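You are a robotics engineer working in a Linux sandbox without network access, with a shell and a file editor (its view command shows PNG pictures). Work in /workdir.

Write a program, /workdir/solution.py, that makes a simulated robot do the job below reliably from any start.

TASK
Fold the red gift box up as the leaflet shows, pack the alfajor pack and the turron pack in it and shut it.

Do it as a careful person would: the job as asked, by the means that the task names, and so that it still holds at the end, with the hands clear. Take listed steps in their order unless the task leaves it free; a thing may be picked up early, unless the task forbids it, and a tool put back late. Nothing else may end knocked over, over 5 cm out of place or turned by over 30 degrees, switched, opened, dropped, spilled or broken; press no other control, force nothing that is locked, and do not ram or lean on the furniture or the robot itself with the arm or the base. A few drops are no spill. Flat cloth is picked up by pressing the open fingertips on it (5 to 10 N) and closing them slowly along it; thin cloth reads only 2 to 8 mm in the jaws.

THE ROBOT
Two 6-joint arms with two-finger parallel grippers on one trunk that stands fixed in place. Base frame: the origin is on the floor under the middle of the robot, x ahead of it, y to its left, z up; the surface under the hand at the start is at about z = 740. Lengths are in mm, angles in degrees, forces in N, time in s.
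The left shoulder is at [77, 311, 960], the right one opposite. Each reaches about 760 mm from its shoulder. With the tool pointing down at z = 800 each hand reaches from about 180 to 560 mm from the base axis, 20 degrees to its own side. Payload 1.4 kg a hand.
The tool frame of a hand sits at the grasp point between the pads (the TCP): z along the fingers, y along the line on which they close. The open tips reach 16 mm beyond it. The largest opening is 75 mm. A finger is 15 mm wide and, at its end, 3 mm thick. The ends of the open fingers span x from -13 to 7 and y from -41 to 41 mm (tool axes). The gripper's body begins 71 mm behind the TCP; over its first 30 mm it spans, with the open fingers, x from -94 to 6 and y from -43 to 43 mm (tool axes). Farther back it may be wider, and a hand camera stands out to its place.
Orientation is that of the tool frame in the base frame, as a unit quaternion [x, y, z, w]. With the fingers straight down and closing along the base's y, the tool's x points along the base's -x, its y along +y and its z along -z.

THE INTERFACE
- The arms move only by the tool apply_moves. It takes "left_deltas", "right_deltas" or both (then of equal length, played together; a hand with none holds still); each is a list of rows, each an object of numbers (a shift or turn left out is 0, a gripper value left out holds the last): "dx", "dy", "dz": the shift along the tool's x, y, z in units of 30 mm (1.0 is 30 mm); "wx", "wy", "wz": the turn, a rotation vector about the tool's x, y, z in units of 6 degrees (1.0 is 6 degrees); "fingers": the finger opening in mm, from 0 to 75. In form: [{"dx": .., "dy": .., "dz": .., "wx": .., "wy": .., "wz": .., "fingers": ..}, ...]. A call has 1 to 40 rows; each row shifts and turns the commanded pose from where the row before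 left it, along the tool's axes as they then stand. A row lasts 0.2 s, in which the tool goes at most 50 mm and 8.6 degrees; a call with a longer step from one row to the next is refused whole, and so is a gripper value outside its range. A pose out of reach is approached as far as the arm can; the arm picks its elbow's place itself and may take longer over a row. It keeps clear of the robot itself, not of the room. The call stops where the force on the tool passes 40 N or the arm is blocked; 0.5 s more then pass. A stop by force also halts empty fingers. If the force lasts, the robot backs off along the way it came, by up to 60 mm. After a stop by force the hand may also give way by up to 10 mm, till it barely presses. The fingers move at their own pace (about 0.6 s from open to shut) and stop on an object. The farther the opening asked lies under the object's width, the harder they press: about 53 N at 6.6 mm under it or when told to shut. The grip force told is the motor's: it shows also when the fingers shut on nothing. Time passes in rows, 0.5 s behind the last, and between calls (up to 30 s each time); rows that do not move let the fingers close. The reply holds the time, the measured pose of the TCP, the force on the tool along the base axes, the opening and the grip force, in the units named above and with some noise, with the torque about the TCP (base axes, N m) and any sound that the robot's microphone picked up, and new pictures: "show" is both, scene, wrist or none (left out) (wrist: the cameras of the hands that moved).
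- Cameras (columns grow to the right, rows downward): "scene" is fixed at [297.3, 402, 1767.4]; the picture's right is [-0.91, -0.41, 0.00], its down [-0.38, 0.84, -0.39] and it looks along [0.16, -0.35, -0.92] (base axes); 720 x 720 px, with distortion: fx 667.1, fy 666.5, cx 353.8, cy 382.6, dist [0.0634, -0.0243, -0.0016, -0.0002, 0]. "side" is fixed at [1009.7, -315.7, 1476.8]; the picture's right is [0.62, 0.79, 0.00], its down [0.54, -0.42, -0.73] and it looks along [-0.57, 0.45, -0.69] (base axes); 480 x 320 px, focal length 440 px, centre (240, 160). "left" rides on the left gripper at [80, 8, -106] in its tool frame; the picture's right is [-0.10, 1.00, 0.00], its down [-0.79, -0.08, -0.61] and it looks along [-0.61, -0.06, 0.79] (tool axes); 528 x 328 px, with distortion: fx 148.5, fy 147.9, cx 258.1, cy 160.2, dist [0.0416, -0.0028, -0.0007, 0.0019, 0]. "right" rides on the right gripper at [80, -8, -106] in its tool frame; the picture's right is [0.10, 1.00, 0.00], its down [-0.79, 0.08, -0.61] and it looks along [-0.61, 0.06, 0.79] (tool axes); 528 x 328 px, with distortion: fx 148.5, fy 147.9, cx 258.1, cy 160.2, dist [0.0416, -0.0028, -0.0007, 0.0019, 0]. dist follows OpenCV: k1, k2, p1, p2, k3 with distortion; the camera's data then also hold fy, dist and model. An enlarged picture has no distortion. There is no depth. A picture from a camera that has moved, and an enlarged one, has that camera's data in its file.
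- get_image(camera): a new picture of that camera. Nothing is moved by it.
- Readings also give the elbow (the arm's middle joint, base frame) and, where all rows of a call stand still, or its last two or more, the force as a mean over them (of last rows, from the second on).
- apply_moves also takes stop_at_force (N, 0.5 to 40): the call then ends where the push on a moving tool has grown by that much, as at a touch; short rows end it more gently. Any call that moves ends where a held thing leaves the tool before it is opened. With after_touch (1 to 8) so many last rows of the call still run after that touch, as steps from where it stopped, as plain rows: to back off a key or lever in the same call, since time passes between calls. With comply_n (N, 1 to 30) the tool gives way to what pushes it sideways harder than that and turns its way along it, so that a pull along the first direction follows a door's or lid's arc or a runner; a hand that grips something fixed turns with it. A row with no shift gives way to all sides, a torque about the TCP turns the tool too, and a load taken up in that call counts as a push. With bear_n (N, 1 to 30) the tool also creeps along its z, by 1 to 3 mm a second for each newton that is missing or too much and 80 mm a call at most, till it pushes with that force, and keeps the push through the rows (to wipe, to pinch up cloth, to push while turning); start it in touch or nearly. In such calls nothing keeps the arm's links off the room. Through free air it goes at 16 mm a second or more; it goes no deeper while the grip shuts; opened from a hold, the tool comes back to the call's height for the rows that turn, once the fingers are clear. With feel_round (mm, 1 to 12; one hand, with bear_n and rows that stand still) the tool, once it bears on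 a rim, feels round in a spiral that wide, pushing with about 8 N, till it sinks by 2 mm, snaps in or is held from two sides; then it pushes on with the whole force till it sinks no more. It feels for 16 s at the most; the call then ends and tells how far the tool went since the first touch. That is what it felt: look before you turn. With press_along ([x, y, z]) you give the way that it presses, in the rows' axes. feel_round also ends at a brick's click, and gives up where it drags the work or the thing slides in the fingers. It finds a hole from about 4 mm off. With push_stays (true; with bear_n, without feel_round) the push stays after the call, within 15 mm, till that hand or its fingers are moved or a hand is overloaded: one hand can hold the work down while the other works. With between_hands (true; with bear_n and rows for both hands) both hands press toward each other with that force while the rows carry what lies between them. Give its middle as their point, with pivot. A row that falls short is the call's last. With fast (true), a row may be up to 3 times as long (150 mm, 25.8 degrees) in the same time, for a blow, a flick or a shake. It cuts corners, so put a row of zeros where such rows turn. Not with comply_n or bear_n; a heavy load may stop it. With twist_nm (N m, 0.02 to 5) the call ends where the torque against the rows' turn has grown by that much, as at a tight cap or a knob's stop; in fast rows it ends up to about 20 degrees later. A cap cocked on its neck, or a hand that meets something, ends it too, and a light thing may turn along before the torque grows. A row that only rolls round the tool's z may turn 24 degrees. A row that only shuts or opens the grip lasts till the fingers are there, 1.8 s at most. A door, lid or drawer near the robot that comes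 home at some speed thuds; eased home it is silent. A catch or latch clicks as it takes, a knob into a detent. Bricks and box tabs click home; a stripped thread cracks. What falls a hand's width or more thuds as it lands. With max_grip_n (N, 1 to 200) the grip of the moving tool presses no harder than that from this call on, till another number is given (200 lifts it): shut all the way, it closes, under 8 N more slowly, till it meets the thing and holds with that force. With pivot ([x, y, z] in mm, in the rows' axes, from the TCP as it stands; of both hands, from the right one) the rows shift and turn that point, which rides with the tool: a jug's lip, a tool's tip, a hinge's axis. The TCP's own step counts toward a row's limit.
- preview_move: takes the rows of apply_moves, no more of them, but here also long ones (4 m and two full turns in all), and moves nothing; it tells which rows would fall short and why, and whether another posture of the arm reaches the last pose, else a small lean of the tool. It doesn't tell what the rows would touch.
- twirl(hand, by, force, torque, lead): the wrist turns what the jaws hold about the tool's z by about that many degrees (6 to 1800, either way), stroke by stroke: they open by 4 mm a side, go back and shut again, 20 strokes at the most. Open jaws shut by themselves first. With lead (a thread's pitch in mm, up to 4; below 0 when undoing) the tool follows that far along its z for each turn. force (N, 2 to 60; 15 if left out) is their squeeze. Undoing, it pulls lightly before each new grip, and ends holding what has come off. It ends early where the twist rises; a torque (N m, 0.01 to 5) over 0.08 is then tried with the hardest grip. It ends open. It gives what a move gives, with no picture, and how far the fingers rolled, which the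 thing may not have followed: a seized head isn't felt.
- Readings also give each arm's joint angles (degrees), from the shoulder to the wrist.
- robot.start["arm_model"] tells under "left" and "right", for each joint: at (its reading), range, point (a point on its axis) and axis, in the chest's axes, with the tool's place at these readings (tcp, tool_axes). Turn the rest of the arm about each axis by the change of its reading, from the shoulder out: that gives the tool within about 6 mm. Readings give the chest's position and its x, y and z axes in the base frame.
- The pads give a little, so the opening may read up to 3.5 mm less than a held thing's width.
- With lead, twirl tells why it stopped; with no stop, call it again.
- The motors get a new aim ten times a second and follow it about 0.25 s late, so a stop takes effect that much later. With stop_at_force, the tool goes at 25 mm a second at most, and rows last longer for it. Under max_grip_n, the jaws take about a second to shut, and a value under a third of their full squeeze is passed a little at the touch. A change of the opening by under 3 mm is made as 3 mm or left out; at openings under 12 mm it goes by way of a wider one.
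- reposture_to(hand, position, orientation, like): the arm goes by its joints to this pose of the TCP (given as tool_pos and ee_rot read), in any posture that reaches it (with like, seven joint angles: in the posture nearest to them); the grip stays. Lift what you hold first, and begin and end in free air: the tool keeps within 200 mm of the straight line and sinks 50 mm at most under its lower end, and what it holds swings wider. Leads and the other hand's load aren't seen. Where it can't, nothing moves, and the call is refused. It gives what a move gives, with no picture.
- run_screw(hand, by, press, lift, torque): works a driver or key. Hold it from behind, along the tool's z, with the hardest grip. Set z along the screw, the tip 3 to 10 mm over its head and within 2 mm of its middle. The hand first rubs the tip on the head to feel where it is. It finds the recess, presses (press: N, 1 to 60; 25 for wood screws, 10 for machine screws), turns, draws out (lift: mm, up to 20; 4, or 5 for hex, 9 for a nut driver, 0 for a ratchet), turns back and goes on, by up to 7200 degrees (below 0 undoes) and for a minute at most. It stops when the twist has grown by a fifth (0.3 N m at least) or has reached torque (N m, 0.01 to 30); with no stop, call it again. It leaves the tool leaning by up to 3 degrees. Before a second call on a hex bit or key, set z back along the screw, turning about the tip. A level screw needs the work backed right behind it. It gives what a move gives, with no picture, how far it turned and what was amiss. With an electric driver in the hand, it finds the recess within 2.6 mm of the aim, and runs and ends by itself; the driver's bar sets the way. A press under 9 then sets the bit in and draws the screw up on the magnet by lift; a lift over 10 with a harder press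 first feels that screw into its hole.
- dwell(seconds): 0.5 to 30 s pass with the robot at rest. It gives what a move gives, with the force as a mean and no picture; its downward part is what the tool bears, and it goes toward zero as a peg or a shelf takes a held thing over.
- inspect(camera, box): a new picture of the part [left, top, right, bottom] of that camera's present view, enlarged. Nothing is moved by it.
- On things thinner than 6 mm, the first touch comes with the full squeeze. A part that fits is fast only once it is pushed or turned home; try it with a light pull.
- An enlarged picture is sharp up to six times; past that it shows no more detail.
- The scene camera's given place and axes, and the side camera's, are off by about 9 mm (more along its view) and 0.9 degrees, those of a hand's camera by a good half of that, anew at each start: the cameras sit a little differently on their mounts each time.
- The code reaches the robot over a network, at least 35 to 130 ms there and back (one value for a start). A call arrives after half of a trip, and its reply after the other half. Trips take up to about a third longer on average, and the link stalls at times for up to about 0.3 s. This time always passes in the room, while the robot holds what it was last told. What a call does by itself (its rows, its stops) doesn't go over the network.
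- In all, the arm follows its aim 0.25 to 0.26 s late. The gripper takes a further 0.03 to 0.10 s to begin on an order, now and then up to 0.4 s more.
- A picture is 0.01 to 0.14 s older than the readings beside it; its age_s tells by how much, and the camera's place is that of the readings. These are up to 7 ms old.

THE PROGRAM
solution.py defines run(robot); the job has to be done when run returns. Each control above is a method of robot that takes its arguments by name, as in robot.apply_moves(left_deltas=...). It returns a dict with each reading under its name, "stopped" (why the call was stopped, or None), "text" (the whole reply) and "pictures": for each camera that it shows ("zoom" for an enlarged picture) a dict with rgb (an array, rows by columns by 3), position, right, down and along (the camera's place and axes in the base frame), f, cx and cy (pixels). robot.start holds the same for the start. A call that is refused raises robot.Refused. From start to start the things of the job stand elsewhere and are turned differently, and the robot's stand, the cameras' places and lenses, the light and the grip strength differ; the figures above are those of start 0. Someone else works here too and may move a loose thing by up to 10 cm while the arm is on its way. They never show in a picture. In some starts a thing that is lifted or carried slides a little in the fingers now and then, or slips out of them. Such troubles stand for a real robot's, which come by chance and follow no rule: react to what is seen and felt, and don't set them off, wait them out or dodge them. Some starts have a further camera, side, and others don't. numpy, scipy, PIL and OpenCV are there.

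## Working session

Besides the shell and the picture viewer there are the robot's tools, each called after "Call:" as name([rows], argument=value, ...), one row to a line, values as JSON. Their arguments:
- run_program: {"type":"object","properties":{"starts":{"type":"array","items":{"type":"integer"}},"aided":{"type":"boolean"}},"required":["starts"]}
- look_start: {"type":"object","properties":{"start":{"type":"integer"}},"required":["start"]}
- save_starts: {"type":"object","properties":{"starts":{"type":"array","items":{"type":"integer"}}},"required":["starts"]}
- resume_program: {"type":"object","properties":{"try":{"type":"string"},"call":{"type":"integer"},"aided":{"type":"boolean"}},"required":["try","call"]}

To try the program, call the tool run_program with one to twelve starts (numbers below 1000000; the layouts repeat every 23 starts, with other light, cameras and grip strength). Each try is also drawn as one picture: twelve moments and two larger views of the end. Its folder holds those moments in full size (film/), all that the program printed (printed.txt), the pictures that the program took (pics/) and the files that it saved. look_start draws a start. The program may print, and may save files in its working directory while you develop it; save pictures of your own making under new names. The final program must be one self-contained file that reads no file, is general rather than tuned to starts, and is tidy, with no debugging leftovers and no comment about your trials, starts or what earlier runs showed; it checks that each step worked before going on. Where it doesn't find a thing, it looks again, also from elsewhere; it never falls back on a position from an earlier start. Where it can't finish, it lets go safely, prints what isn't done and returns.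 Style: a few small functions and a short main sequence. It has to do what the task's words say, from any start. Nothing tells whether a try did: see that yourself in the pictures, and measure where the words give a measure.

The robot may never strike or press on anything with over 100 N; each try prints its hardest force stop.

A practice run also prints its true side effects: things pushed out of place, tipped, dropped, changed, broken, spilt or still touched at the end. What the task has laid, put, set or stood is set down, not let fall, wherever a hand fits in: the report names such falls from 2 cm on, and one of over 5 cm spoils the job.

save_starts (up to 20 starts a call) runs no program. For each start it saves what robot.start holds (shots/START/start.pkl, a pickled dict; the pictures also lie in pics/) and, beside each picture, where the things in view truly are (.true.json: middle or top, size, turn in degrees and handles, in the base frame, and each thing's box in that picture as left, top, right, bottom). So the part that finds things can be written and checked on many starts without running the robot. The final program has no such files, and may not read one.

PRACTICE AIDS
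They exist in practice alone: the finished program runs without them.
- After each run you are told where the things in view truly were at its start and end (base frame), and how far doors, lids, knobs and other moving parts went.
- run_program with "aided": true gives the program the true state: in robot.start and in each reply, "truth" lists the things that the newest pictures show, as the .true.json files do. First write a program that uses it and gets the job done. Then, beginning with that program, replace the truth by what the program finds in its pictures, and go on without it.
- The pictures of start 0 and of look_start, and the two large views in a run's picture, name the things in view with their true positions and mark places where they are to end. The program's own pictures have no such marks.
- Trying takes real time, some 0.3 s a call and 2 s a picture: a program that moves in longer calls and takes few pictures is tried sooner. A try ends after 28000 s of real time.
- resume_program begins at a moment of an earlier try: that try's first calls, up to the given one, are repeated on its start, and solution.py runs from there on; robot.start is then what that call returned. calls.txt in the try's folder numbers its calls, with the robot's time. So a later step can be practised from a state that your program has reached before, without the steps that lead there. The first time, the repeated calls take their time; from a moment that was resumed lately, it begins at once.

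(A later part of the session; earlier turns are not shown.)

```bash
cd /workdir && ls && wc -l src/*.py && cat src/a_geo.py src/c_arm.py
```

```text
build.py
cal0.pkl
cal13.pkl
cal18.pkl
clear_rows.pkl
clr.py
dev.py
ed.py
exp.py
fake.py
fitclear.py
fitclear2.py
fitk.py
kin.py
layouts.pkl
lg.sh
lib0.py
load.py
montage.py
packs.pkl
pics
runs
shots
solution.py
src
start0
t.py
t1.py
t10.py
t11.py
t12.py
t13.py
t14.py
t15.py
t16.py
t17.py
t18.py
t19.py
t2.py
t20.py
t21.py
t22.py
t23.py
t24.py
t25.py
t26.py
t27.py
t28.py
t29.py
t3.py
t4.py
t5.py
t6.py
t7.py
t8.py
t9.py
util.py
v
vis.py
  116 src/a_geo.py
  224 src/b_vis.py
  193 src/c_arm.py
  186 src/d_job.py
  400 src/e_fold.py
   93 src/f_pack.py
  119 src/g_lid.py
   58 src/z_main.py
 1389 total
"""Fold the red gift box as its leaflet shows, pack the alfajor and the turron in it and shut it."""
import re
from itertools import product, zip_longest
from typing import NamedTuple

import cv2
import numpy as np
from scipy.ndimage import map_coordinates
from scipy.optimize import least_squares
from scipy.signal import fftconvolve
from scipy.spatial.transform import Rotation

TABLE = 740.0
CARD = 3.0
X, Y, Z = np.eye(3)


class Failed(Exception):
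    """A step did not work and the job cannot go on."""


# ---------------------------------------------------------------- poses (4 x 4 matrices, mm and degrees)

def sin(degrees):
    return np.sin(np.radians(degrees))


def cos(degrees):
    return np.cos(np.radians(degrees))


def unit(v):
    return np.asarray(v, float) / np.linalg.norm(v)


def pose(shift=(0, 0, 0), turn=(0, 0, 0)):
    T = np.eye(4)
    T[:3, :3] = cv2.Rodrigues(np.radians(np.asarray(turn, float)))[0]
    T[:3, 3] = shift
    return T


def about(point, turn):
    """A turn round an axis through the point."""
    return pose(point, turn) @ pose(-np.asarray(point, float))


def on_table(x, y, yaw):
    return pose((x, y, TABLE), yaw * Z)


def place(T, points):
    return np.asarray(points, float) @ T[:3, :3].T + T[:3, 3]


def step(A, B):
    """Shift and turn from A to B, in A's axes."""
    D = inv(A) @ B
    return D[:3, 3], Rotation.from_matrix(D[:3, :3]).as_rotvec(degrees=True)


def yaw_of(T):
    return np.degrees(np.arctan2(T[1, 0], T[0, 0]))


def wrap(angle):
    return (angle + 180) % 360 - 180


inv = np.linalg.inv


# ---------------------------------------------------------------- the box
# Box axes: origin under the middle of the floor, x along its length, y toward the lid, z up.
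# A panel is (parent, point on its crease, way it points when flat, outline on the flat blank).

def mirrored(half):
    return half + [(-x, y) for x, y in reversed(half)]


def make_panels():
    wall = [(90.8, 59), (90.8, 124)]
    ear = [(90, 62.7), (144.7, 62.7), (144.7, 105.8), (120.3, 119.7), (90, 121.8)]
    wing = [(82, 125.8), (96, 130.5), (109.4, 138.2), (123.5, 153.6), (137.4, 176), (137.4, 212), (82, 231.3)]
    panels = {
        "floor": (None, (0, 0), Y, mirrored([(93.2, -59), (93.2, 59)])),
        "front": ("floor", (0, -59), -Y, mirrored([(x, -y) for x, y in wall] + [(10.6, -124), (7.5, -116.5), (1, -113.5)])),
        "back": ("floor", (0, 59), Y, mirrored(wall)),
        "lid": ("back", (0, 124.2), Y, mirrored([(82.4, 124.2), (82.4, 238.8)])),
        "flap": ("lid", (0, 239), Y, mirrored([(77.1, 239), (77.1, 275), (74.3, 286), (66.5, 293.8), (54.5, 296.4)])),
    }
    for name, s in (("left", -1), ("right", 1)):
        for part, parent, crease, outline in (
                ("front ear", "front", 90, [(x, -y) for x, y in ear]),
                ("back ear", "back", 90, ear),
                ("outer", "floor", 93.2, [(93.2, -60.3), (158.6, -60.3), (158.6, 60.3), (93.2, 60.3)]),
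                ("top", name + " outer", 158.3, [(158.3, -56.4), (165.1, -56.1), (165.1, 56.1), (158.3, 56.4)]),
                ("inner", name + " top", 165.1, [(165.1, -56.1), (228, -53), (228, 53), (165.1, 56.1)]),
                ("wing", "lid", 82, wing)):
            panels[f"{name} {part}"] = (parent, (s * crease, 0), s * X, [(s * x, y) for x, y in outline])
    return panels


PANELS = make_panels()
OUTLINES = {name: np.array([(x, y, CARD / 2) for x, y in panel[3]]) for name, panel in PANELS.items()}
BLANK = np.concatenate(list(OUTLINES.values()))


def fold(box, angles):
    """Where each panel of the flat blank gets to, with the box at this pose and these creases bent."""
    frames = {None: box}
    for name, (parent, crease, way, _) in PANELS.items():
        frames[name] = frames[parent]
        if angles.get(name):
            frames[name] = frames[parent] @ about((*crease, CARD / 2), angles[name] * np.array([way[1], -way[0], 0]))
    return frames


# ---------------------------------------------------------------- the arms

LINKS = np.array([(20, 0, 0), (0, 0, 264), (-60, 0, 245), (0, 0, 74), (0, 0, 0), (44, 0, 166.3)])
AXES = np.array([Z, Y, Y, Y, X, Z])
LIMITS = np.array([(-148, -88, 30, -88, -88, -118), (148, 118, 175, 88, 88, 118)])
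SPRINGS = np.array([235, 265, 235, 18.5, 18.5, 18.5]) * 1e3  # N mm per radian
UNREAD_SPRINGS = np.repeat([1100e3, 250e3], 3)  # the part of that give which the readings do not show
ERROR_SIZES = np.repeat([3, 3, 20, 2, 6, 1], 3)  # of the joints' zeros, the shoulder's pose and the camera's mount
HAND = [*product((-95, 7), (-47, 47), [-60]), *product([101], (-21, 21), (-106, -134))]  # the corners of the gripper's body and camera
SLOW, STEADY, FAST = 6, 25, 100  # mm a row


class Goal(NamedTuple):
    """A true pose of the tool, the fingers' opening, and the force that the tips are to put on something at this y of the tool."""
    pose: np.ndarray
    fingers: float = None
    force: np.ndarray = np.zeros(3)
    finger: float = 0


def tool(tip, along, bulge, finger=0):
    """The tool with its tip at a point; finger is the y of that point on the tool, bulge the way its body stands out."""
    z = unit(along)
    y = unit(np.cross(bulge, z))
    T = pose(tip)
    T[:3, :3] = np.c_[np.cross(y, z), y, z]
    return T @ pose((-1, -finger, -16))


def tip_height(T, opening):
    corners = [(x, y * (opening / 2 + 2.5), 16) for x in (-5, 7) for y in (-1, 1)]
    return place(T, corners)[:, 2].min() - TABLE


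def resting(T, opening, height):
    """The pose shifted so that the lowest corner of the fingertips is this high above the table."""
    return pose((height - tip_height(T, opening)) * Z) @ T


def raised(T, by):
    return pose(by * Z) @ T


class Arm:
    """An arm's kinematics, with the errors by which its true poses differ from the ones it reads."""

    def __init__(self, name, side):
        self.name, self.side = name, side
        self.shoulder = np.array([60, 300 * side, 960])
        self.errors = np.zeros(18)
        self.drop = 0
        self.command = self.read = self.force = self.opening = None

    def take(self, reading):
        self.read = pose(reading[self.name + "_tool_pos"])
        self.read[:3, :3] = Rotation.from_quat(reading[self.name + "_ee_rot"]).as_matrix()
        self.force = np.array(reading[self.name + "_contact_force"])
        self.opening = reading[self.name + "_gripper_width"]

    def chain(self, joints):
        """The frames of the six joints and of the tool."""
        frames = [pose(self.shoulder)]
        for angle, axis, link in zip(joints, AXES, LINKS):
            frames.append(frames[-1] @ pose(turn=angle * axis) @ pose(link))
        return frames

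    def joints(self, T):
        """The joint angles that give this pose; not numbers if it is out of reach."""
        wrist = place(T, -LINKS[5]) - self.shoulder
        bearing = np.degrees(np.arctan2(wrist[1], wrist[0]))
        pitch, roll, spin = Rotation.from_matrix((pose(turn=-bearing * Z) @ T)[:3, :3]).as_euler("YXZ", degrees=True)
        pitch = (pitch + 30) % 360 - 30
        out, up = np.hypot(*wrist[:2]) - 20 - 74 * sin(pitch), wrist[2] - 74 * cos(pitch)
        upper, fore = np.linalg.norm(LINKS[1:3], axis=1)
        bend = (out ** 2 + up ** 2 - upper ** 2 - fore ** 2) / (2 * upper * fore)
        bend = np.arccos(bend) if abs(bend) < 1 else np.nan
        lift = np.degrees(np.arctan2(out, up) - np.arctan2(fore * np.sin(bend), upper + fore * np.cos(bend)))
        elbow = np.degrees(bend + np.arctan2(60, 245))
        return np.array([bearing, lift, elbow, pitch - lift - elbow, roll, spin])

    def base(self):
        return pose(self.errors[6:9] - self.drop * Z) @ about(self.shoulder, self.errors[9:12])

    def give(self, joints, force, springs, finger=0):
        """How far the soft joints give to a force on the fingertips."""
        *frames, end = self.chain(joints)
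        levers = [np.cross(F[:3, :3] @ axis, place(end, (0, finger, 16)) - F[:3, 3]) for F, axis in zip(frames, AXES)]
        return np.degrees(np.array(levers) @ force / springs)

    def true(self, read=None, force=np.zeros(3)):
        joints = self.joints(self.read if read is None else read) + self.errors[:6]
        return self.base() @ self.chain(joints + self.give(joints, force, UNREAD_SPRINGS))[-1]

    def aim(self, goal):
        """The joint angles to ask for, with the lead that the goal's force needs."""
        joints = self.joints(inv(self.base()) @ goal.pose)
        return joints if np.isnan(joints).any() else joints - self.errors[:6] + self.give(joints, goal.force, SPRINGS, goal.finger)

    def room(self, goal):
        """The degrees that the joints have left, or the millimetres that the hand has, at this goal or the worst of these goals."""
        if not isinstance(goal, Goal):
            return min(map(self.room, goal))
        joints = self.aim(goal)
        clear = place(goal.pose, HAND)[:, 2].min() - TABLE + 4
        return np.nan_to_num(np.min([*joints - LIMITS[0], *LIMITS[1] - joints, clear]), nan=-90)

    def rows(self, goal, count):
        """Rows that take the command to the goal, by the joints."""
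        if self.room(goal) < 0:
            raise Failed(f"the {self.name} hand cannot reach {goal.pose[:3, 3].round()}")
        poses = [self.chain(q)[-1] for q in np.linspace(self.joints(self.command), self.aim(goal), count + 1)]
        steps = [step(A, B) for A, B in zip(poses, poses[1:])]
        fingers = {} if goal.fingers is None else {"fingers": float(goal.fingers)}
        return [dict(zip(("dx", "dy", "dz", "wx", "wy", "wz"), np.r_[shift / 30, turn / 6].tolist()), **fingers)
                for shift, turn in steps], poses[-1]

    def row_count(self, goal, pace):
        rows, _ = self.rows(goal, 4)
        sizes = np.linalg.norm(np.array([list(row.values())[:6] for row in rows]).reshape(-1, 2, 3), axis=2) * (30, 6)
        return max(1, int(np.ceil(4 * (sizes / (pace, np.interp(pace, (SLOW, STEADY, FAST), (4, 7, 20)))).max() - 0.01)))

    def parked(self):
        return Goal(tool((230, 480 * self.side, 965), -Z, (cos(50), self.side * sin(50), 0)))


class Rig:
    """Both arms and the cameras."""

    def __init__(self, robot):
        self.robot = robot
        self.arms = self.left, self.right = Arm("left", 1), Arm("right", -1)
        self.scene_pose = None
        self.clicks = 0
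        self.take(robot.start, rebase=True)

    def take(self, reading, rebase=False):
        self.clicks += reading["text"].count("click")
        for arm in self.arms:
            arm.take(reading)
            if rebase:
                arm.command = arm.read

    def move(self, paths, pace=STEADY, holding=True, **options):
        """Take the arms through their goals, in step with each other.

        A move that is cut short has failed, unless the hands hold nothing and only let card slip from between the fingers.
        """
        rows, legs_done = {arm: [] for arm in paths}, []
        for done, goals in enumerate(zip_longest(*paths.values())):
            legs = [(arm, goal) for arm, goal in zip(paths, goals) if goal]
            count = max(arm.row_count(goal, pace) for arm, goal in legs)
            legs_done += [done] * count
            for arm, goal in legs:
                more, arm.command = arm.rows(goal, count)
                rows[arm] += more
        total = len(legs_done)
        for first in range(0, total, 40):
            deltas = {arm.name + "_deltas": (rows[arm] + [{"dx": 0}] * total)[first:min(first + 40, total)] for arm in paths}
            reply = self.robot.apply_moves(**deltas, fast=pace > STEADY, **options)
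            short = reply["stopped"] or "short by" in reply["text"] and "a pose was out of reach"
            self.take(reply, rebase=short)
            dev.moved(self, paths, reply)  #D
            slipped = re.search(r"row (\d+).*held thing left", short or "")
            if slipped and not holding:
                done = legs_done[min(total, first + int(slipped[1])) - 1]
                return self.move({arm: path[done:] or path[-1:] for arm, path in paths.items()}, pace, holding, **options)
            if short:
                raise Failed("a move was cut short: " + short)

    def wait(self, seconds):
        self.take(self.robot.dwell(seconds=seconds))

    def picture(self, camera):
        """A view with the pose that the robot states for it."""
        reply = self.robot.get_image(camera=camera)
        dev.saw(reply)  #D
        return View(reply["pictures"][camera])

    def scene_view(self):
        view = self.picture("scene")
        view.pose = self.scene_pose
        return view

    def hand_view(self, arm):
        view = self.picture(arm.name)
        view.pose = camera_pose(arm, arm.read, view.pose)
        return view


def camera_pose(arm, read, stated):
    return arm.true(read) @ inv(read) @ stated @ pose(arm.errors[12:15], arm.errors[15:])
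```

```bash
cd /workdir && cat src/d_job.py src/e_fold.py
```

```text
# ---------------------------------------------------------------- keeping track of the box

class Job:
    """The robot, and what is known of the box and of the room round it."""

    def __init__(self, robot):
        self.rig = Rig(robot)
        self.box = None
        self.angles = {}
        self.loose = []  # the creases whose angles are measured at each look
        self.near = self.far = self.right = None


def fit_box(views, box, angles, free, spread, reaches):
    """The box's pose and the angles of its free creases that fit the views, and how many edge points agree."""
    def state(x):
        return box @ pose((x[0], x[1], 0), x[2] * Z), {**angles, **dict(zip(free, x[3:]))}

    start = [0, 0, 0] + [angles.get(name, 0) for name in free]
    x, points = fit_edges(views, lambda x: fold(*state(x)), start, np.array([spread, spread, spread / 3] + [15] * len(free)), reaches)
    return *state(x), sum(points)


def locate(job, arms=(), free=(), turn=60):
    """Look where the box is and how far some creases are bent; returns how far it lay from where it was thought to be."""
    before, view = job.box, job.rig.scene_view()
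    guesses = (before, match_box(view, before, job.angles, yaw_of(before) + np.arange(-turn, turn + 1, 4)))
    fits = [fit_box([view], box, match_angles([view], box, job.angles, free), free, 10, (10, 5, 2)) for box in guesses]
    job.box, job.angles, points = max(fits, key=lambda fit: fit[2])
    dev.log("  scene fit", job.box[:2, 3], round(yaw_of(job.box), 1), [f[2] for f in fits], {k: round(job.angles[k]) for k in free})  #D
    if arms:
        views = [job.rig.hand_view(arm) for arm in arms]
        job.box, job.angles, more = fit_box(views, job.box, job.angles, free, 2, (5, 3, 2))
        points += more
        dev.log("  hand fit", job.box[:2, 3], round(yaw_of(job.box), 1), more, {k: round(job.angles[k]) for k in free})  #D
    if points < 30:
        raise Failed("the box is not to be seen")
    return np.linalg.norm(place(before, OUTLINES["floor"]) - place(job.box, OUTLINES["floor"]), axis=1).max()


def park(job, *arms):
    paths = {arm: [Goal(raised(arm.true(), max(0, 110 - tip_height(arm.true(), 0)))), arm.parked()] for arm in arms}
    job.rig.move(paths, FAST)


def within_reach(arm, paths, enough=12):
    """The first of these paths for which the joints have enough room, else the one with the most."""
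    best = (-np.inf, None)
    for path in paths:
        best = max(best, (arm.room(path), path), key=lambda rated: rated[0])
        if best[0] >= enough:
            break
    return best[1]


def survey(job):
    """Find the blank and the bare table round it."""
    rig = job.rig
    park(job, *rig.arms)
    view = rig.picture("scene")
    job.box, rig.scene_pose = find_blank(view)
    if job.box is None:
        raise Failed("the flat box is not to be seen")
    view.pose = rig.scene_pose
    job.near, job.far, job.right = free_room(view, job.box)
    dev.log("box", job.box[:2, 3], round(yaw_of(job.box)), "room", job.near, job.far, job.right)  #D


def viewpoint(arm, target, forward, sideways, spin):
    """A pose from which the hand's camera sees the target; the leans and the spin count from the way out of the shoulder."""
    out = unit((target - arm.shoulder) * (1, 1, 0))
    T = pose(turn=arm.side * sideways * out + forward * np.cross(out, Z)) @ pose(turn=arm.side * spin * Z) @ tool((0, 0, 0), -Z, out)
    sight = T[:3, :3] @ (-0.6, 0, 0.8)
    T[:3, 3] = target + 120 * Z - 130 * sight * (1, 1, 0)
    return within_reach(arm, [Goal(pose(-back * out) @ T, 75) for back in range(0, 400, 20)], 6)


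def calibrate(job, arm):
    """Work out an arm's errors from its camera's views of the flat blank."""
    rig, shots = job.rig, []
    for lean in ((0, 0, 0), (0, -38, -10), (20, -30, -70), (30, 0, -40), (25, 15, 30), (0, 25, 85), (-5, -15, 50)):
        goal = viewpoint(arm, np.maximum(place(job.box, (0, 50, 0)), (430, 0, 0)), *lean)
        rig.move({arm: [goal, goal]}, FAST)
        view = rig.picture(arm.name)
        shots.append((view, arm.read, view.pose))
    park(job, arm)
    if locate(job) > 2:
        return False
    frames = fold(job.box, {})

    def model(errors):
        arm.errors = errors
        for view, read, stated in shots:
            view.pose = camera_pose(arm, read, stated)
        return frames

    arm.errors, points = fit_edges([shot[0] for shot in shots], model, np.zeros(18), ERROR_SIZES, (28, 20, 12, 6, 3, 2))
    dev.log("calibrated", arm.name, arm.errors, points)  #D
    return min(points) > 50


def learn_arms(job):
    for arm in job.rig.arms:
        if not any(calibrate(job, arm) for _ in range(3)):
            raise Failed(f"the {arm.name} hand's camera does not agree with the arm")


# ---------------------------------------------------------------- sliding the flat blank

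HUB = np.array([0, 52, 0])  # the blank lies within 252 mm of this point
SPOTS = [(s * x, y, 0) for s in (-1, 1) for x, y in ((196, 0), (126, 0), (116, -90), (116, 90), (108, 190), (45, 267), (55, -92), (45, 180))]


def pressing(arm, point, force):
    """The shut fingertips on the card at this point, leaning as the reach asks."""
    out = (point - arm.shoulder) * (1, 1, 0)
    lean = np.interp(np.linalg.norm(out), (400, 640), (0, 45))
    return Goal(resting(tool(point, sin(lean) * unit(out) - cos(lean) * Z, out), 0, CARD), 0, force)


def press(job, goals, height=CARD):
    """Set the fingertips down on something this high and press; the touch tells how far off each arm's height is."""
    job.rig.move({arm: [Goal(raised(goal.pose, 6), goal.fingers)] for arm, goal in goals.items()})
    job.rig.move({arm: [Goal(goal.pose), goal] for arm, goal in goals.items()}, 10)
    for arm in goals:
        arm.drop += tip_height(arm.true(force=arm.force), arm.opening) - height
        dev.log("  drop", arm.name, round(arm.drop, 1))  #D


def slide_course(job, target):
    """Poses for the blank: to where it has room to turn, round, and on to the target."""
    start, turn = job.box, wrap(yaw_of(target) - yaw_of(job.box))
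    hub = place(target, HUB)
    if abs(turn) > 25:
        hub[:2] = min(hub[0], job.far - 258), max(hub[1], job.right + 258)
    stops = [np.r_[place(start, HUB)[:2], 0], np.r_[hub[:2], 0], np.r_[hub[:2], turn], np.r_[place(target, HUB)[:2], turn]]
    course = [x for a, b in zip(stops, stops[1:]) for x in np.linspace(a, b, 1 + round(abs((b - a) / (20, 20, 6)).max()))[1:]]
    return [start] + [on_table(x, y, yaw_of(start) + yaw) @ pose(-HUB) for x, y, yaw in course]


def best_stroke(job, course):
    """The two spots by which the hands can take the blank farthest along its course, as their tracks."""
    tracks = [np.array([place(box, spot) for box in course]) for spot in SPOTS]

    def can_press(arm, track):
        reach = np.linalg.norm((track - arm.shoulder)[:, :2], axis=1)
        return (reach > 200) & (reach < 640) & (track[:, 0] > max(job.near + 20, 230))

    def merit(pair):
        left, right = pair
        apart = np.linalg.norm(left[0] - right[0])
        good = can_press(job.rig.left, left) & can_press(job.rig.right, right) & (left[:, 1] - right[:, 1] > 110)
        return int(np.cumprod(good).sum()) * (apart > 290), apart

    pair = max(((left, right) for left in tracks for right in tracks), key=merit)
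    return [track[:merit(pair)[0]] for track in pair]


def slide_blank(job, target):
    """Slide the flat blank to the target under the fingertips of both hands."""
    rig = job.rig
    for _ in range(8):
        locate(job)
        course = slide_course(job, target)
        shift, turn = step(job.box, target)
        if np.linalg.norm(shift) < 22 and abs(turn[2]) < 7:
            return
        tracks = dict(zip(rig.arms, best_stroke(job, course)))
        count = len(tracks[rig.left])
        dev.log("stroke", count, "of", len(course), [place(inv(job.box), t[:1]) for t in tracks.values()])  #D
        if count < 2:
            break
        rig.move({arm: [Goal(raised(pressing(arm, track[0], 0).pose, height), 0) for height in (90, 25)] for arm, track in tracks.items()}, FAST)
        if locate(job) < 12:
            press(job, {arm: pressing(arm, track[0], -8 * Z) for arm, track in tracks.items()})
            rig.move({arm: [pressing(arm, b, 4 * unit(b - a) - 8 * Z) for a, b in zip(track, track[1:])] for arm, track in tracks.items()})
            job.box = course[count - 1]
        rig.move({arm: [Goal(raised(arm.true(), height)) for height in (10, 90)] for arm in rig.arms})
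    raise Failed("the flat box could not be slid into reach")


def lay_out(job):
    """Lay the blank with its lid to the left, where each hand gets at one of the long walls."""
    slide_blank(job, on_table(min(max(400, job.near + 125), job.far - 245), max(90, job.right + 165), 10))


# ---------------------------------------------------------------- bending creases

class Touch(NamedTuple):
    """A fingertip's place in the plane across a crease: out along the flat panel and up from its underside.

    The fingers point in, slope degrees below the flat panel; aside is how far that fingertip lies outside the tool's axis,
    and shift moves it along the crease.
    """
    out: float
    up: float
    slope: float
    force: tuple = (0, 0)
    fingers: float = 0
    aside: float = 0
    shift: float = 0


def across(job, arm, panel, offset, legs, least=0):
    """Goals for lists of touches, offset along a panel's crease. The hand leans along the crease as little as its reach allows."""
    parent, crease, way, _ = PANELS[panel]
    frame = fold(job.box, job.angles)[parent]
    origin = place(frame, (*crease, 0) + offset * abs(np.cross(Z, way)))
    out, up = frame[:3, :3] @ way, frame[:3, 2]
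    side = np.cross(up, out)
    side *= np.sign(side @ (origin - arm.shoulder))
    choices = sorted(product(range(0, 49, 12), range(least, 49, 12)), key=sum)

    def goal(touch, leans):
        lean = np.interp(touch.slope, (20, 50), leans)
        along = -cos(lean) * (cos(touch.slope) * out + sin(touch.slope) * up) + sin(lean) * side
        tip = origin + touch.shift * side + touch.out * out + (touch.up + 6 * sin(lean) * sin(touch.slope)) * up
        finger = np.sign(np.cross(side, -up) @ out) * touch.aside
        return Goal(tool(tip, along, side, finger), touch.fingers, touch.force[0] * out + touch.force[1] * up, finger)

    return within_reach(arm, ([[goal(touch, leans) for touch in leg] for leg in legs] for leans in choices))


def pushing(angle, radius, slope, force=2):
    """The shut fingertips behind a panel that is bent by this angle."""
    return Touch(radius * cos(angle) + 4 * sin(angle), radius * sin(angle) - 4 * cos(angle) + CARD / 2, slope,
                 (-force * sin(angle), force * cos(angle)))


def hover(job, plan, height=50, eyes=()):
    """Bring the hands over the first goals that plan() gives, and follow the box if it is no longer there."""
    for _ in range(3):
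        job.rig.move({arm: within_reach(arm, ([Goal(raised(goal.pose, height + by), goal.fingers) for by in (more, 0)] for more in (50, 25, 0)), 3)
                      for arm, goal in plan().items()}, FAST)
        if locate(job, eyes, job.loose) < 15:
            return
    raise Failed("the box does not stay in its place")


def let_go(job, arm, height=90):
    T = arm.true()
    job.rig.move({arm: [Goal(raised(T, 8)), Goal(raised(T, height))]})


def pinch_up(job, panel, offset, length, angle=55):
    """Bend a flat panel open with one hand: a fingertip bears down by the crease, the other grips the edge, and the hand tilts."""
    arm, width = job.rig.left, length + 10

    def astride(press, fingers):
        return Touch(length / 2 - 1, CARD / 2, 87.5, (0, -press), fingers)

    def tilted(by, fingers=length - 12):
        return Touch(-7, CARD, 87.5 + by, (0, -22 - by / 12), fingers, -length / 2 - 1.2 - 3.5 * cos(by))

    def plan():
        return across(job, arm, panel, offset, [
            [astride(6, width)],
            [astride(6, length - 12), astride(18, length - 12)],
            [*map(tilted, (0, 2, 4, 7))],
            [*map(tilted, np.linspace(10, angle, 10))],
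            [tilted(angle, width), tilted(angle, width)._replace(up=25, force=(0, 0))]])

    hover(job, lambda: {arm: plan()[0][0]}, 30, [arm])
    press(job, {arm: plan()[0][0]}, 0)
    _, *bend, release = plan()
    for leg in bend:
        job.rig.move({arm: leg}, SLOW, max_grip_n=11)
    held = arm.opening > length - 7.5
    dev.zoom(job.rig, arm.true()[:3, 3], 120)  #D
    job.rig.move({arm: release}, max_grip_n=200)
    let_go(job, arm, 60)
    if not held:
        raise Failed(f"the {panel} slipped off the fingertip")
    job.angles[panel] = 26


def crease(job, arm, path, back, seconds=6):
    """Push a panel along the path, give its crease time to set, and ease off along the way back."""
    job.rig.move({arm: path}, 15, holding=arm.opening > 1)
    dev.zoom(job.rig, job.box[:3, 3], 260)  #D
    job.rig.wait(seconds)
    job.rig.move({arm: back})


def loosen_front(job):
    park(job, job.rig.right)
    pinch_up(job, "front", -25, 65)


def loosen_flap(job):
    pinch_up(job, "flap", 0, 57.4)


def raise_back_wall(job):
    """The right hand holds the floor down. The left swings the lid up taut by its flap, then pushes the wall itself over."""
    left, right = job.rig.arms

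    def holding():
        return across(job, right, "front", 0, [[Touch(-34, CARD + 2, 46, (0, -16))]])[0][0]

    def by_flap(angle, pull=0, fingers=0, depth=33):
        slope = max(38, angle - 14)
        return Touch(180 * cos(angle) + depth * cos(slope), 180 * sin(angle) + depth * sin(slope) + CARD / 2, slope,
                     (pull * cos(angle), pull * sin(angle)), fingers)

    def plan():
        return across(job, left, "back", 0, [
            [by_flap(0, 0, 44, 70), by_flap(0, 0, 44), by_flap(0)],
            [by_flap(angle, 4.5) for angle in range(5, 106, 10)],
            [by_flap(90, 2), by_flap(75, 1), by_flap(62), by_flap(62, 0, 40), by_flap(60, 0, 40, 80)]])

    hover(job, lambda: {right: holding(), left: plan()[0][0]})
    press(job, {right: holding()})
    grip, swing, back = plan()
    job.rig.move({left: grip})
    if left.opening < 1:
        raise Failed("the flap is not between the fingers")
    crease(job, left, swing, back, 3)
    arc = [pushing(angle, 55, slope, 3) for angle, slope in ((50, 14), (65, 20), (80, 32), (95, 44), (110, 48), (125, 52), (140, 55))]
    under, push, back = across(job, left, "back", 0, [
        [Touch(215, 165, 35), Touch(150, 85, 15), Touch(60, 40, 14)], arc, arc[-2:2:-1] + [Touch(20, 58, 40), Touch(150, 110, 50)]])
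    job.rig.move({left: under})
    crease(job, left, push, back)
    job.angles.update(back=80, flap=0)
    job.loose = ["back"]
    locate(job, free=["back", "lid", "flap"])
    let_go(job, right)
    if job.angles["back"] < 60:
        raise Failed("the back wall does not stand")


def raise_front_wall(job):
    left, right = job.rig.arms

    def holding():
        return Goal(resting(job.box @ tool((-25, 21, 0), (sin(18), 0, -cos(18)), X), 0, CARD), 0, -14 * Z)

    arc = [pushing(angle, 52, 48, 1 + angle / 50) for angle in range(20, 141, 15)]
    above, push, back = across(job, right, "front", -25, [
        [Touch(80, 60, 48)], [Touch(80, 35, 48), Touch(77, 5, 48), Touch(54, 5, 48)] + arc, arc[-3:2:-2] + [Touch(60, 70, 48)]])
    job.rig.move({left: [Goal(job.box @ tool(tip, X - Z, X)) for tip in ((30, 230, 260), (30, 0, 260))]}, FAST)
    job.rig.move({left: [Goal(raised(holding().pose, 30))], right: above}, FAST)
    press(job, {left: holding()})
    crease(job, right, push, back)
    job.angles["front"] = 79
    locate(job, free=["front"])
    if job.angles["front"] < 55:
        raise Failed("the front wall does not stand")
    job.angles["front"] = 79
    let_go(job, left, 200)
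    park(job, right)


# ---------------------------------------------------------------- ears and side walls

def outward(arm):
    """The side of the box, along its x, that is this arm's once the lid stands away from the robot."""
    return -arm.side


def by_front_wall(job, course, seconds=0):
    """Grip the front wall with the left hand and take the box along the two lists of poses that course() gives, resting between them."""
    arm = job.rig.left

    def legs(lean):
        grip = fold(np.eye(4), job.angles)["front"] @ tool((-24, -98, CARD / 2), (sin(lean), cos(lean), 0), X)
        there, back = course()
        end = (there + back)[-1]
        return [[Goal(job.box @ grip @ pose(-45 * Z), 36), Goal(job.box @ grip, 36), Goal(job.box @ grip, 0)],
                [Goal(box @ grip, 0) for box in there],
                [Goal(box @ grip, 0) for box in back]
                + [Goal(end @ grip, 30), Goal(end @ grip @ pose(-45 * Z), 30), Goal(end @ pose(-40 * Y) @ grip @ pose(-60 * Z), 30)]]

    def plan():
        return within_reach(arm, map(legs, (0, 15, 30, 45, -15)))

    hover(job, lambda: {arm: plan()[0][0]}, 0, [arm])
    (grip, there, back), end = plan(), sum(course(), [])[-1]
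    job.rig.move({arm: grip})
    if arm.opening < 1:
        raise Failed("the front wall is not between the fingers")
    crease(job, arm, there, back, seconds)
    job.box = end


def sliding(start, target):
    turn = wrap(yaw_of(target) - yaw_of(start))
    return [on_table(*(start + k * (target - start))[:2, 3], yaw_of(start) + k * turn) for k in np.linspace(0, 1, 8)]


def rolling(box, side):
    """Poses that tip the box onto a flat side wall, which bends that wall's crease, and poses that set it back."""
    poses = [box @ about((side * 93.2, 0, 0), side * angle * Y) for angle in range(0, 61, 10)]
    return poses, poses[::-1]


def station(job, y, room):
    """A place for the box with its lid away from the robot and this much room to the right; moved to the left, it turns to the robot."""
    further = max(0, job.right + room - y)
    return on_table(min(435, job.far - 215), y + further, further / 14 - 85)


def turn_box(job):
    def course():
        target = station(job, 130, 245)
        aside = on_table(job.box[0, 3], target[1, 3], yaw_of(job.box))
        return sliding(job.box, aside)[1::3] + sliding(aside, target), []

    by_front_wall(job, course, 0.5)
    park(job, job.rig.left)


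def sweep(job, arm, wall):
    """Goals for a fingertip to push an ear round by its far end, so that its wall stays put, and goals to leave it."""
    s, ear = outward(arm), f"{arm.name} {wall} ear"

    def legs(slopes, skews):
        def behind(angle, out=0, gap=3, force=1):
            frame = fold(job.box, {**job.angles, ear: angle})[ear]
            tip = place(frame, (s * (np.interp(angle, (10, 50), (138, 134)) + out), PANELS[wall][2][1] * np.interp(angle, (70, 135), (95, 82)), -gap))
            slope, skew = np.interp(angle, (20, 90), slopes), np.interp(angle, (20, 110), skews)
            return Goal(tool(tip, job.box[:3, :3] @ (-s * cos(slope) * cos(skew), cos(slope) * sin(skew), -sin(slope)), Z), 0, force * frame[:3, 2])

        return ([behind(0, 20, 20, 0), behind(0, 0, 20, 0), behind(0), *map(behind, np.linspace(12, 135, 10))],
                [behind(105), behind(75, 0, 12, 0), behind(60, 5, 50, 0)])

    if wall == "back":
        return within_reach(arm, (legs((38, 38), (skew, skew)) for skew in (32, 42)), 6)
    return within_reach(arm, (legs((45, slope), (first, last)) for last, slope, first in product((10, 20), (45, 56, 66), (10, 20, 30))))


def fold_ears(job, arm, helper):
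    """Sweep both ears of the arm's side in, while the helper pins the other side wall to the table."""
    ears = [f"{arm.name} {wall} ear" for wall in ("front", "back")]

    def holding():
        return pressing(helper, place(job.box, (outward(helper) * 185, -10, 0)), -14 * Z)

    hover(job, lambda: {arm: sweep(job, arm, "front")[0][0], helper: holding()}, 30, [arm])
    press(job, {helper: holding()})
    for wall, ear in zip(("front", "back"), ears):
        crease(job, arm, *sweep(job, arm, wall), 4)
        job.angles[ear] = 77
    job.angles["front"] = 75
    let_go(job, helper, 60)
    job.rig.move({arm: [Goal(raised(sweep(job, arm, "front")[0][0].pose, 30))]})
    locate(job, [arm], ["back"] + ears)
    let_go(job, arm, 40)
    if min(job.angles[ear] for ear in ears) < 40:
        raise Failed("an ear is not folded in")
    job.angles.update(dict.fromkeys(ears, 77))


def fold_left_ears(job):
    fold_ears(job, job.rig.left, job.rig.right)


def fold_right_ears(job):
    fold_ears(job, job.rig.right, job.rig.left)
    park(job, job.rig.right)


def side_legs(job, arm):
    """Goals to get under a side wall, to push it up and begin to roll it, and to roll its inner wall down inside."""
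    def fork(top, roll, reach, force=0):
        """One fingertip behind the outer wall, the other on the inner wall; that and the narrow top are rolled over by these angles."""
        inward = 6.8 * sin(top) + reach * sin(roll) - 1.5 * cos(roll) + 3
        up = 66.6 + 6.8 * cos(top) + reach * cos(roll) + 1.5 * sin(roll)
        low = min(52, up - 0.5)
        span = np.hypot(inward, up - low)
        return Touch(3, low, np.degrees(np.arctan2(inward, up - low)), (0, -force), span, span / 2, np.interp(roll, (30, 90), (0, 32)))

    return across(job, arm, arm.name + " outer", -8, [
        [Touch(148, 40, 34), Touch(135, 32, 33), Touch(105, 24, 28), Touch(75, 22, 24)],
        [Touch(62, 24, 24), pushing(35, 62, 23), pushing(48, 62, 20), pushing(62, 60, 17), pushing(74, 56, 14), pushing(86, 52, 10, 1),
         Touch(3, 52, 10, (0, 0), 36, 18), *(fork(roll / 2, roll, 57 - roll / 4) for roll in range(15, 91, 15))],
        [fork(70, 90, 22, 2), fork(90, 100, 13, 4), fork(105, 118, 13, 5), fork(105, 138, 20, 4), fork(100, 152, 34, 3), fork(95, 156, 54, 3),
         fork(90, 180, 50)]], 48)


def lock_side(job, arm, roll_in):
    """Roll the inner wall in and squeeze it flat; then, with a light grip, press on its top with the palm till the tabs click."""
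    rig, clicks = job.rig, job.rig.clicks

    def astride(height, fingers=0, force=0):
        return Goal(job.box @ tool((outward(arm) * 89.8, 24, height), (0, sin(48), -cos(48)), Y), fingers, -force * Z)

    rig.move({arm: roll_in[:-1]}, SLOW, holding=False, max_grip_n=25)
    dev.snap(rig, "left")  #D
    for _ in range(2):
        if rig.clicks == clicks:
            rig.move({arm: [astride(20)] * 4}, SLOW, holding=False, max_grip_n=200)
            dev.snap(rig, "left")  #D
            rig.move({arm: [astride(20)] * 3}, SLOW, holding=False, max_grip_n=3)
        for force in range(0, 37, 3):
            if rig.clicks > clicks or arm.force[2] > 34:
                break
            rig.move({arm: [astride(15, 0, force)]}, SLOW, holding=False)
    rig.move({arm: [astride(20), astride(20, 30), astride(20, 30), astride(100, 30)]}, holding=False, max_grip_n=200)
    dev.snap(rig, "left")  #D
    if rig.clicks == clicks:
        raise Failed("the tabs did not click home")
    job.angles.update({f"{arm.name} {part}": 90 for part in ("outer", "top", "inner", "front ear", "back ear")}, back=89, front=89)


def draw_upright(job, *walls):
    """The left hand lays a finger's long edge on the top corner of each wall's left ear and draws it in; it keeps hold of the last.

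    Returns the goals by which the hand can leave.
    """
    arm = job.rig.left

    def legs(skew):
        def on_ear(wall, angle, lift=0, force=0):
            side = PANELS[wall][2][1]
            corner = -94, side * (43 + 60.7 * cos(angle) - 30.3 * sin(angle)), CARD / 2 + 60.7 * sin(angle) + 30.3 * cos(angle) + lift
            return Goal(job.box @ tool(corner, (cos(41), skew, -sin(41)), -Z) @ pose((40, 0, 39)), 20, -force * Z)

        def draw(wall, start):
            return [on_ear(wall, start, 14), on_ear(wall, start), *(on_ear(wall, angle, 0, 10) for angle in np.linspace(start, 96, 8))]

        above = [Goal(job.box @ tool((-115, -20, 170), (cos(45), skew, -sin(45)), bulge), 20) for bulge in (Z, -Z)]
        return [above + [on_ear("front", 80, 25)], *(draw(wall, job.angles[wall]) for wall in walls)]

    above, *draws = within_reach(arm, map(legs, (0.1, 0.2, 0, 0.3, -0.1)), 6)
    job.rig.move({arm: above}, FAST)
    for wall, draw in zip(walls, draws):
        job.rig.move({arm: [Goal(raised(arm.true(), 12)), *draw]}, 12, holding=False)
        dev.snap(job.rig, "left")  #D
        job.angles[wall] = 80
    return above[1::-1]


def close_right_side(job):
    """The inner wall only clears the ears while the long walls stand upright, which the left hand sees to."""
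    rig = job.rig
    left, right = rig.arms

    def holding(back=0):
        return Goal(resting(job.box @ tool((-20, 0, 0), (sin(36), 0, -cos(36)), X), 0, CARD) @ pose(-back * Z), 0, -14 * Z * (not back))

    locate(job, [], job.loose)
    away = draw_upright(job, "back")
    let_go(job, left, 25)
    rig.move({left: away}, FAST)
    by_front_wall(job, lambda: rolling(job.box, 1), 3)
    job.angles["right outer"] = 29
    hover(job, lambda: {right: side_legs(job, right)[0][0], left: holding(80)}, 10, [right])
    under, over, roll_in = side_legs(job, right)
    rig.move({right: under})
    press(job, {left: holding()})
    rig.move({right: over}, 12, holding=False)
    dev.zoom(job.rig, job.box[:3, 3], 200)  #D
    rig.move({left: [Goal(raised(holding(back).pose, 6)) for back in (1, 90)]})
    away = draw_upright(job, "front", "back")
    lock_side(job, right, roll_in)
    job.loose = []
    let_go(job, left, 25)
    rig.move({left: away}, FAST)
    park(job, right)


def close_left_side(job):
    """The right hand holds the box by the side that is done."""
    rig = job.rig
    left, right = rig.arms

    def course():
        target = station(job, 60, 120)
        over, back = rolling(target, -1)
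        return sliding(job.box, target)[1::2] + over, back

    def on_wall(height, fingers, force=0):
        return Goal(job.box @ tool((89.8, -12, height), (0, sin(33), -cos(33)), Y), fingers, -force * Z)

    by_front_wall(job, course, 3)
    job.angles.update({"left outer": 29, "left front ear": 85, "left back ear": 85})
    hover(job, lambda: {left: side_legs(job, left)[0][0], right: on_wall(80, 40)}, 10, rig.arms)
    under, over, roll_in = side_legs(job, left)
    rig.move({left: under, right: [on_wall(80, 40), on_wall(44, 40), on_wall(44, 0), on_wall(44, 0, 8)]})
    rig.move({left: over}, 12, holding=False)
    lock_side(job, left, roll_in)
    rig.move({right: [on_wall(44, 36), on_wall(130, 36)]})
    park(job, *rig.arms)
```

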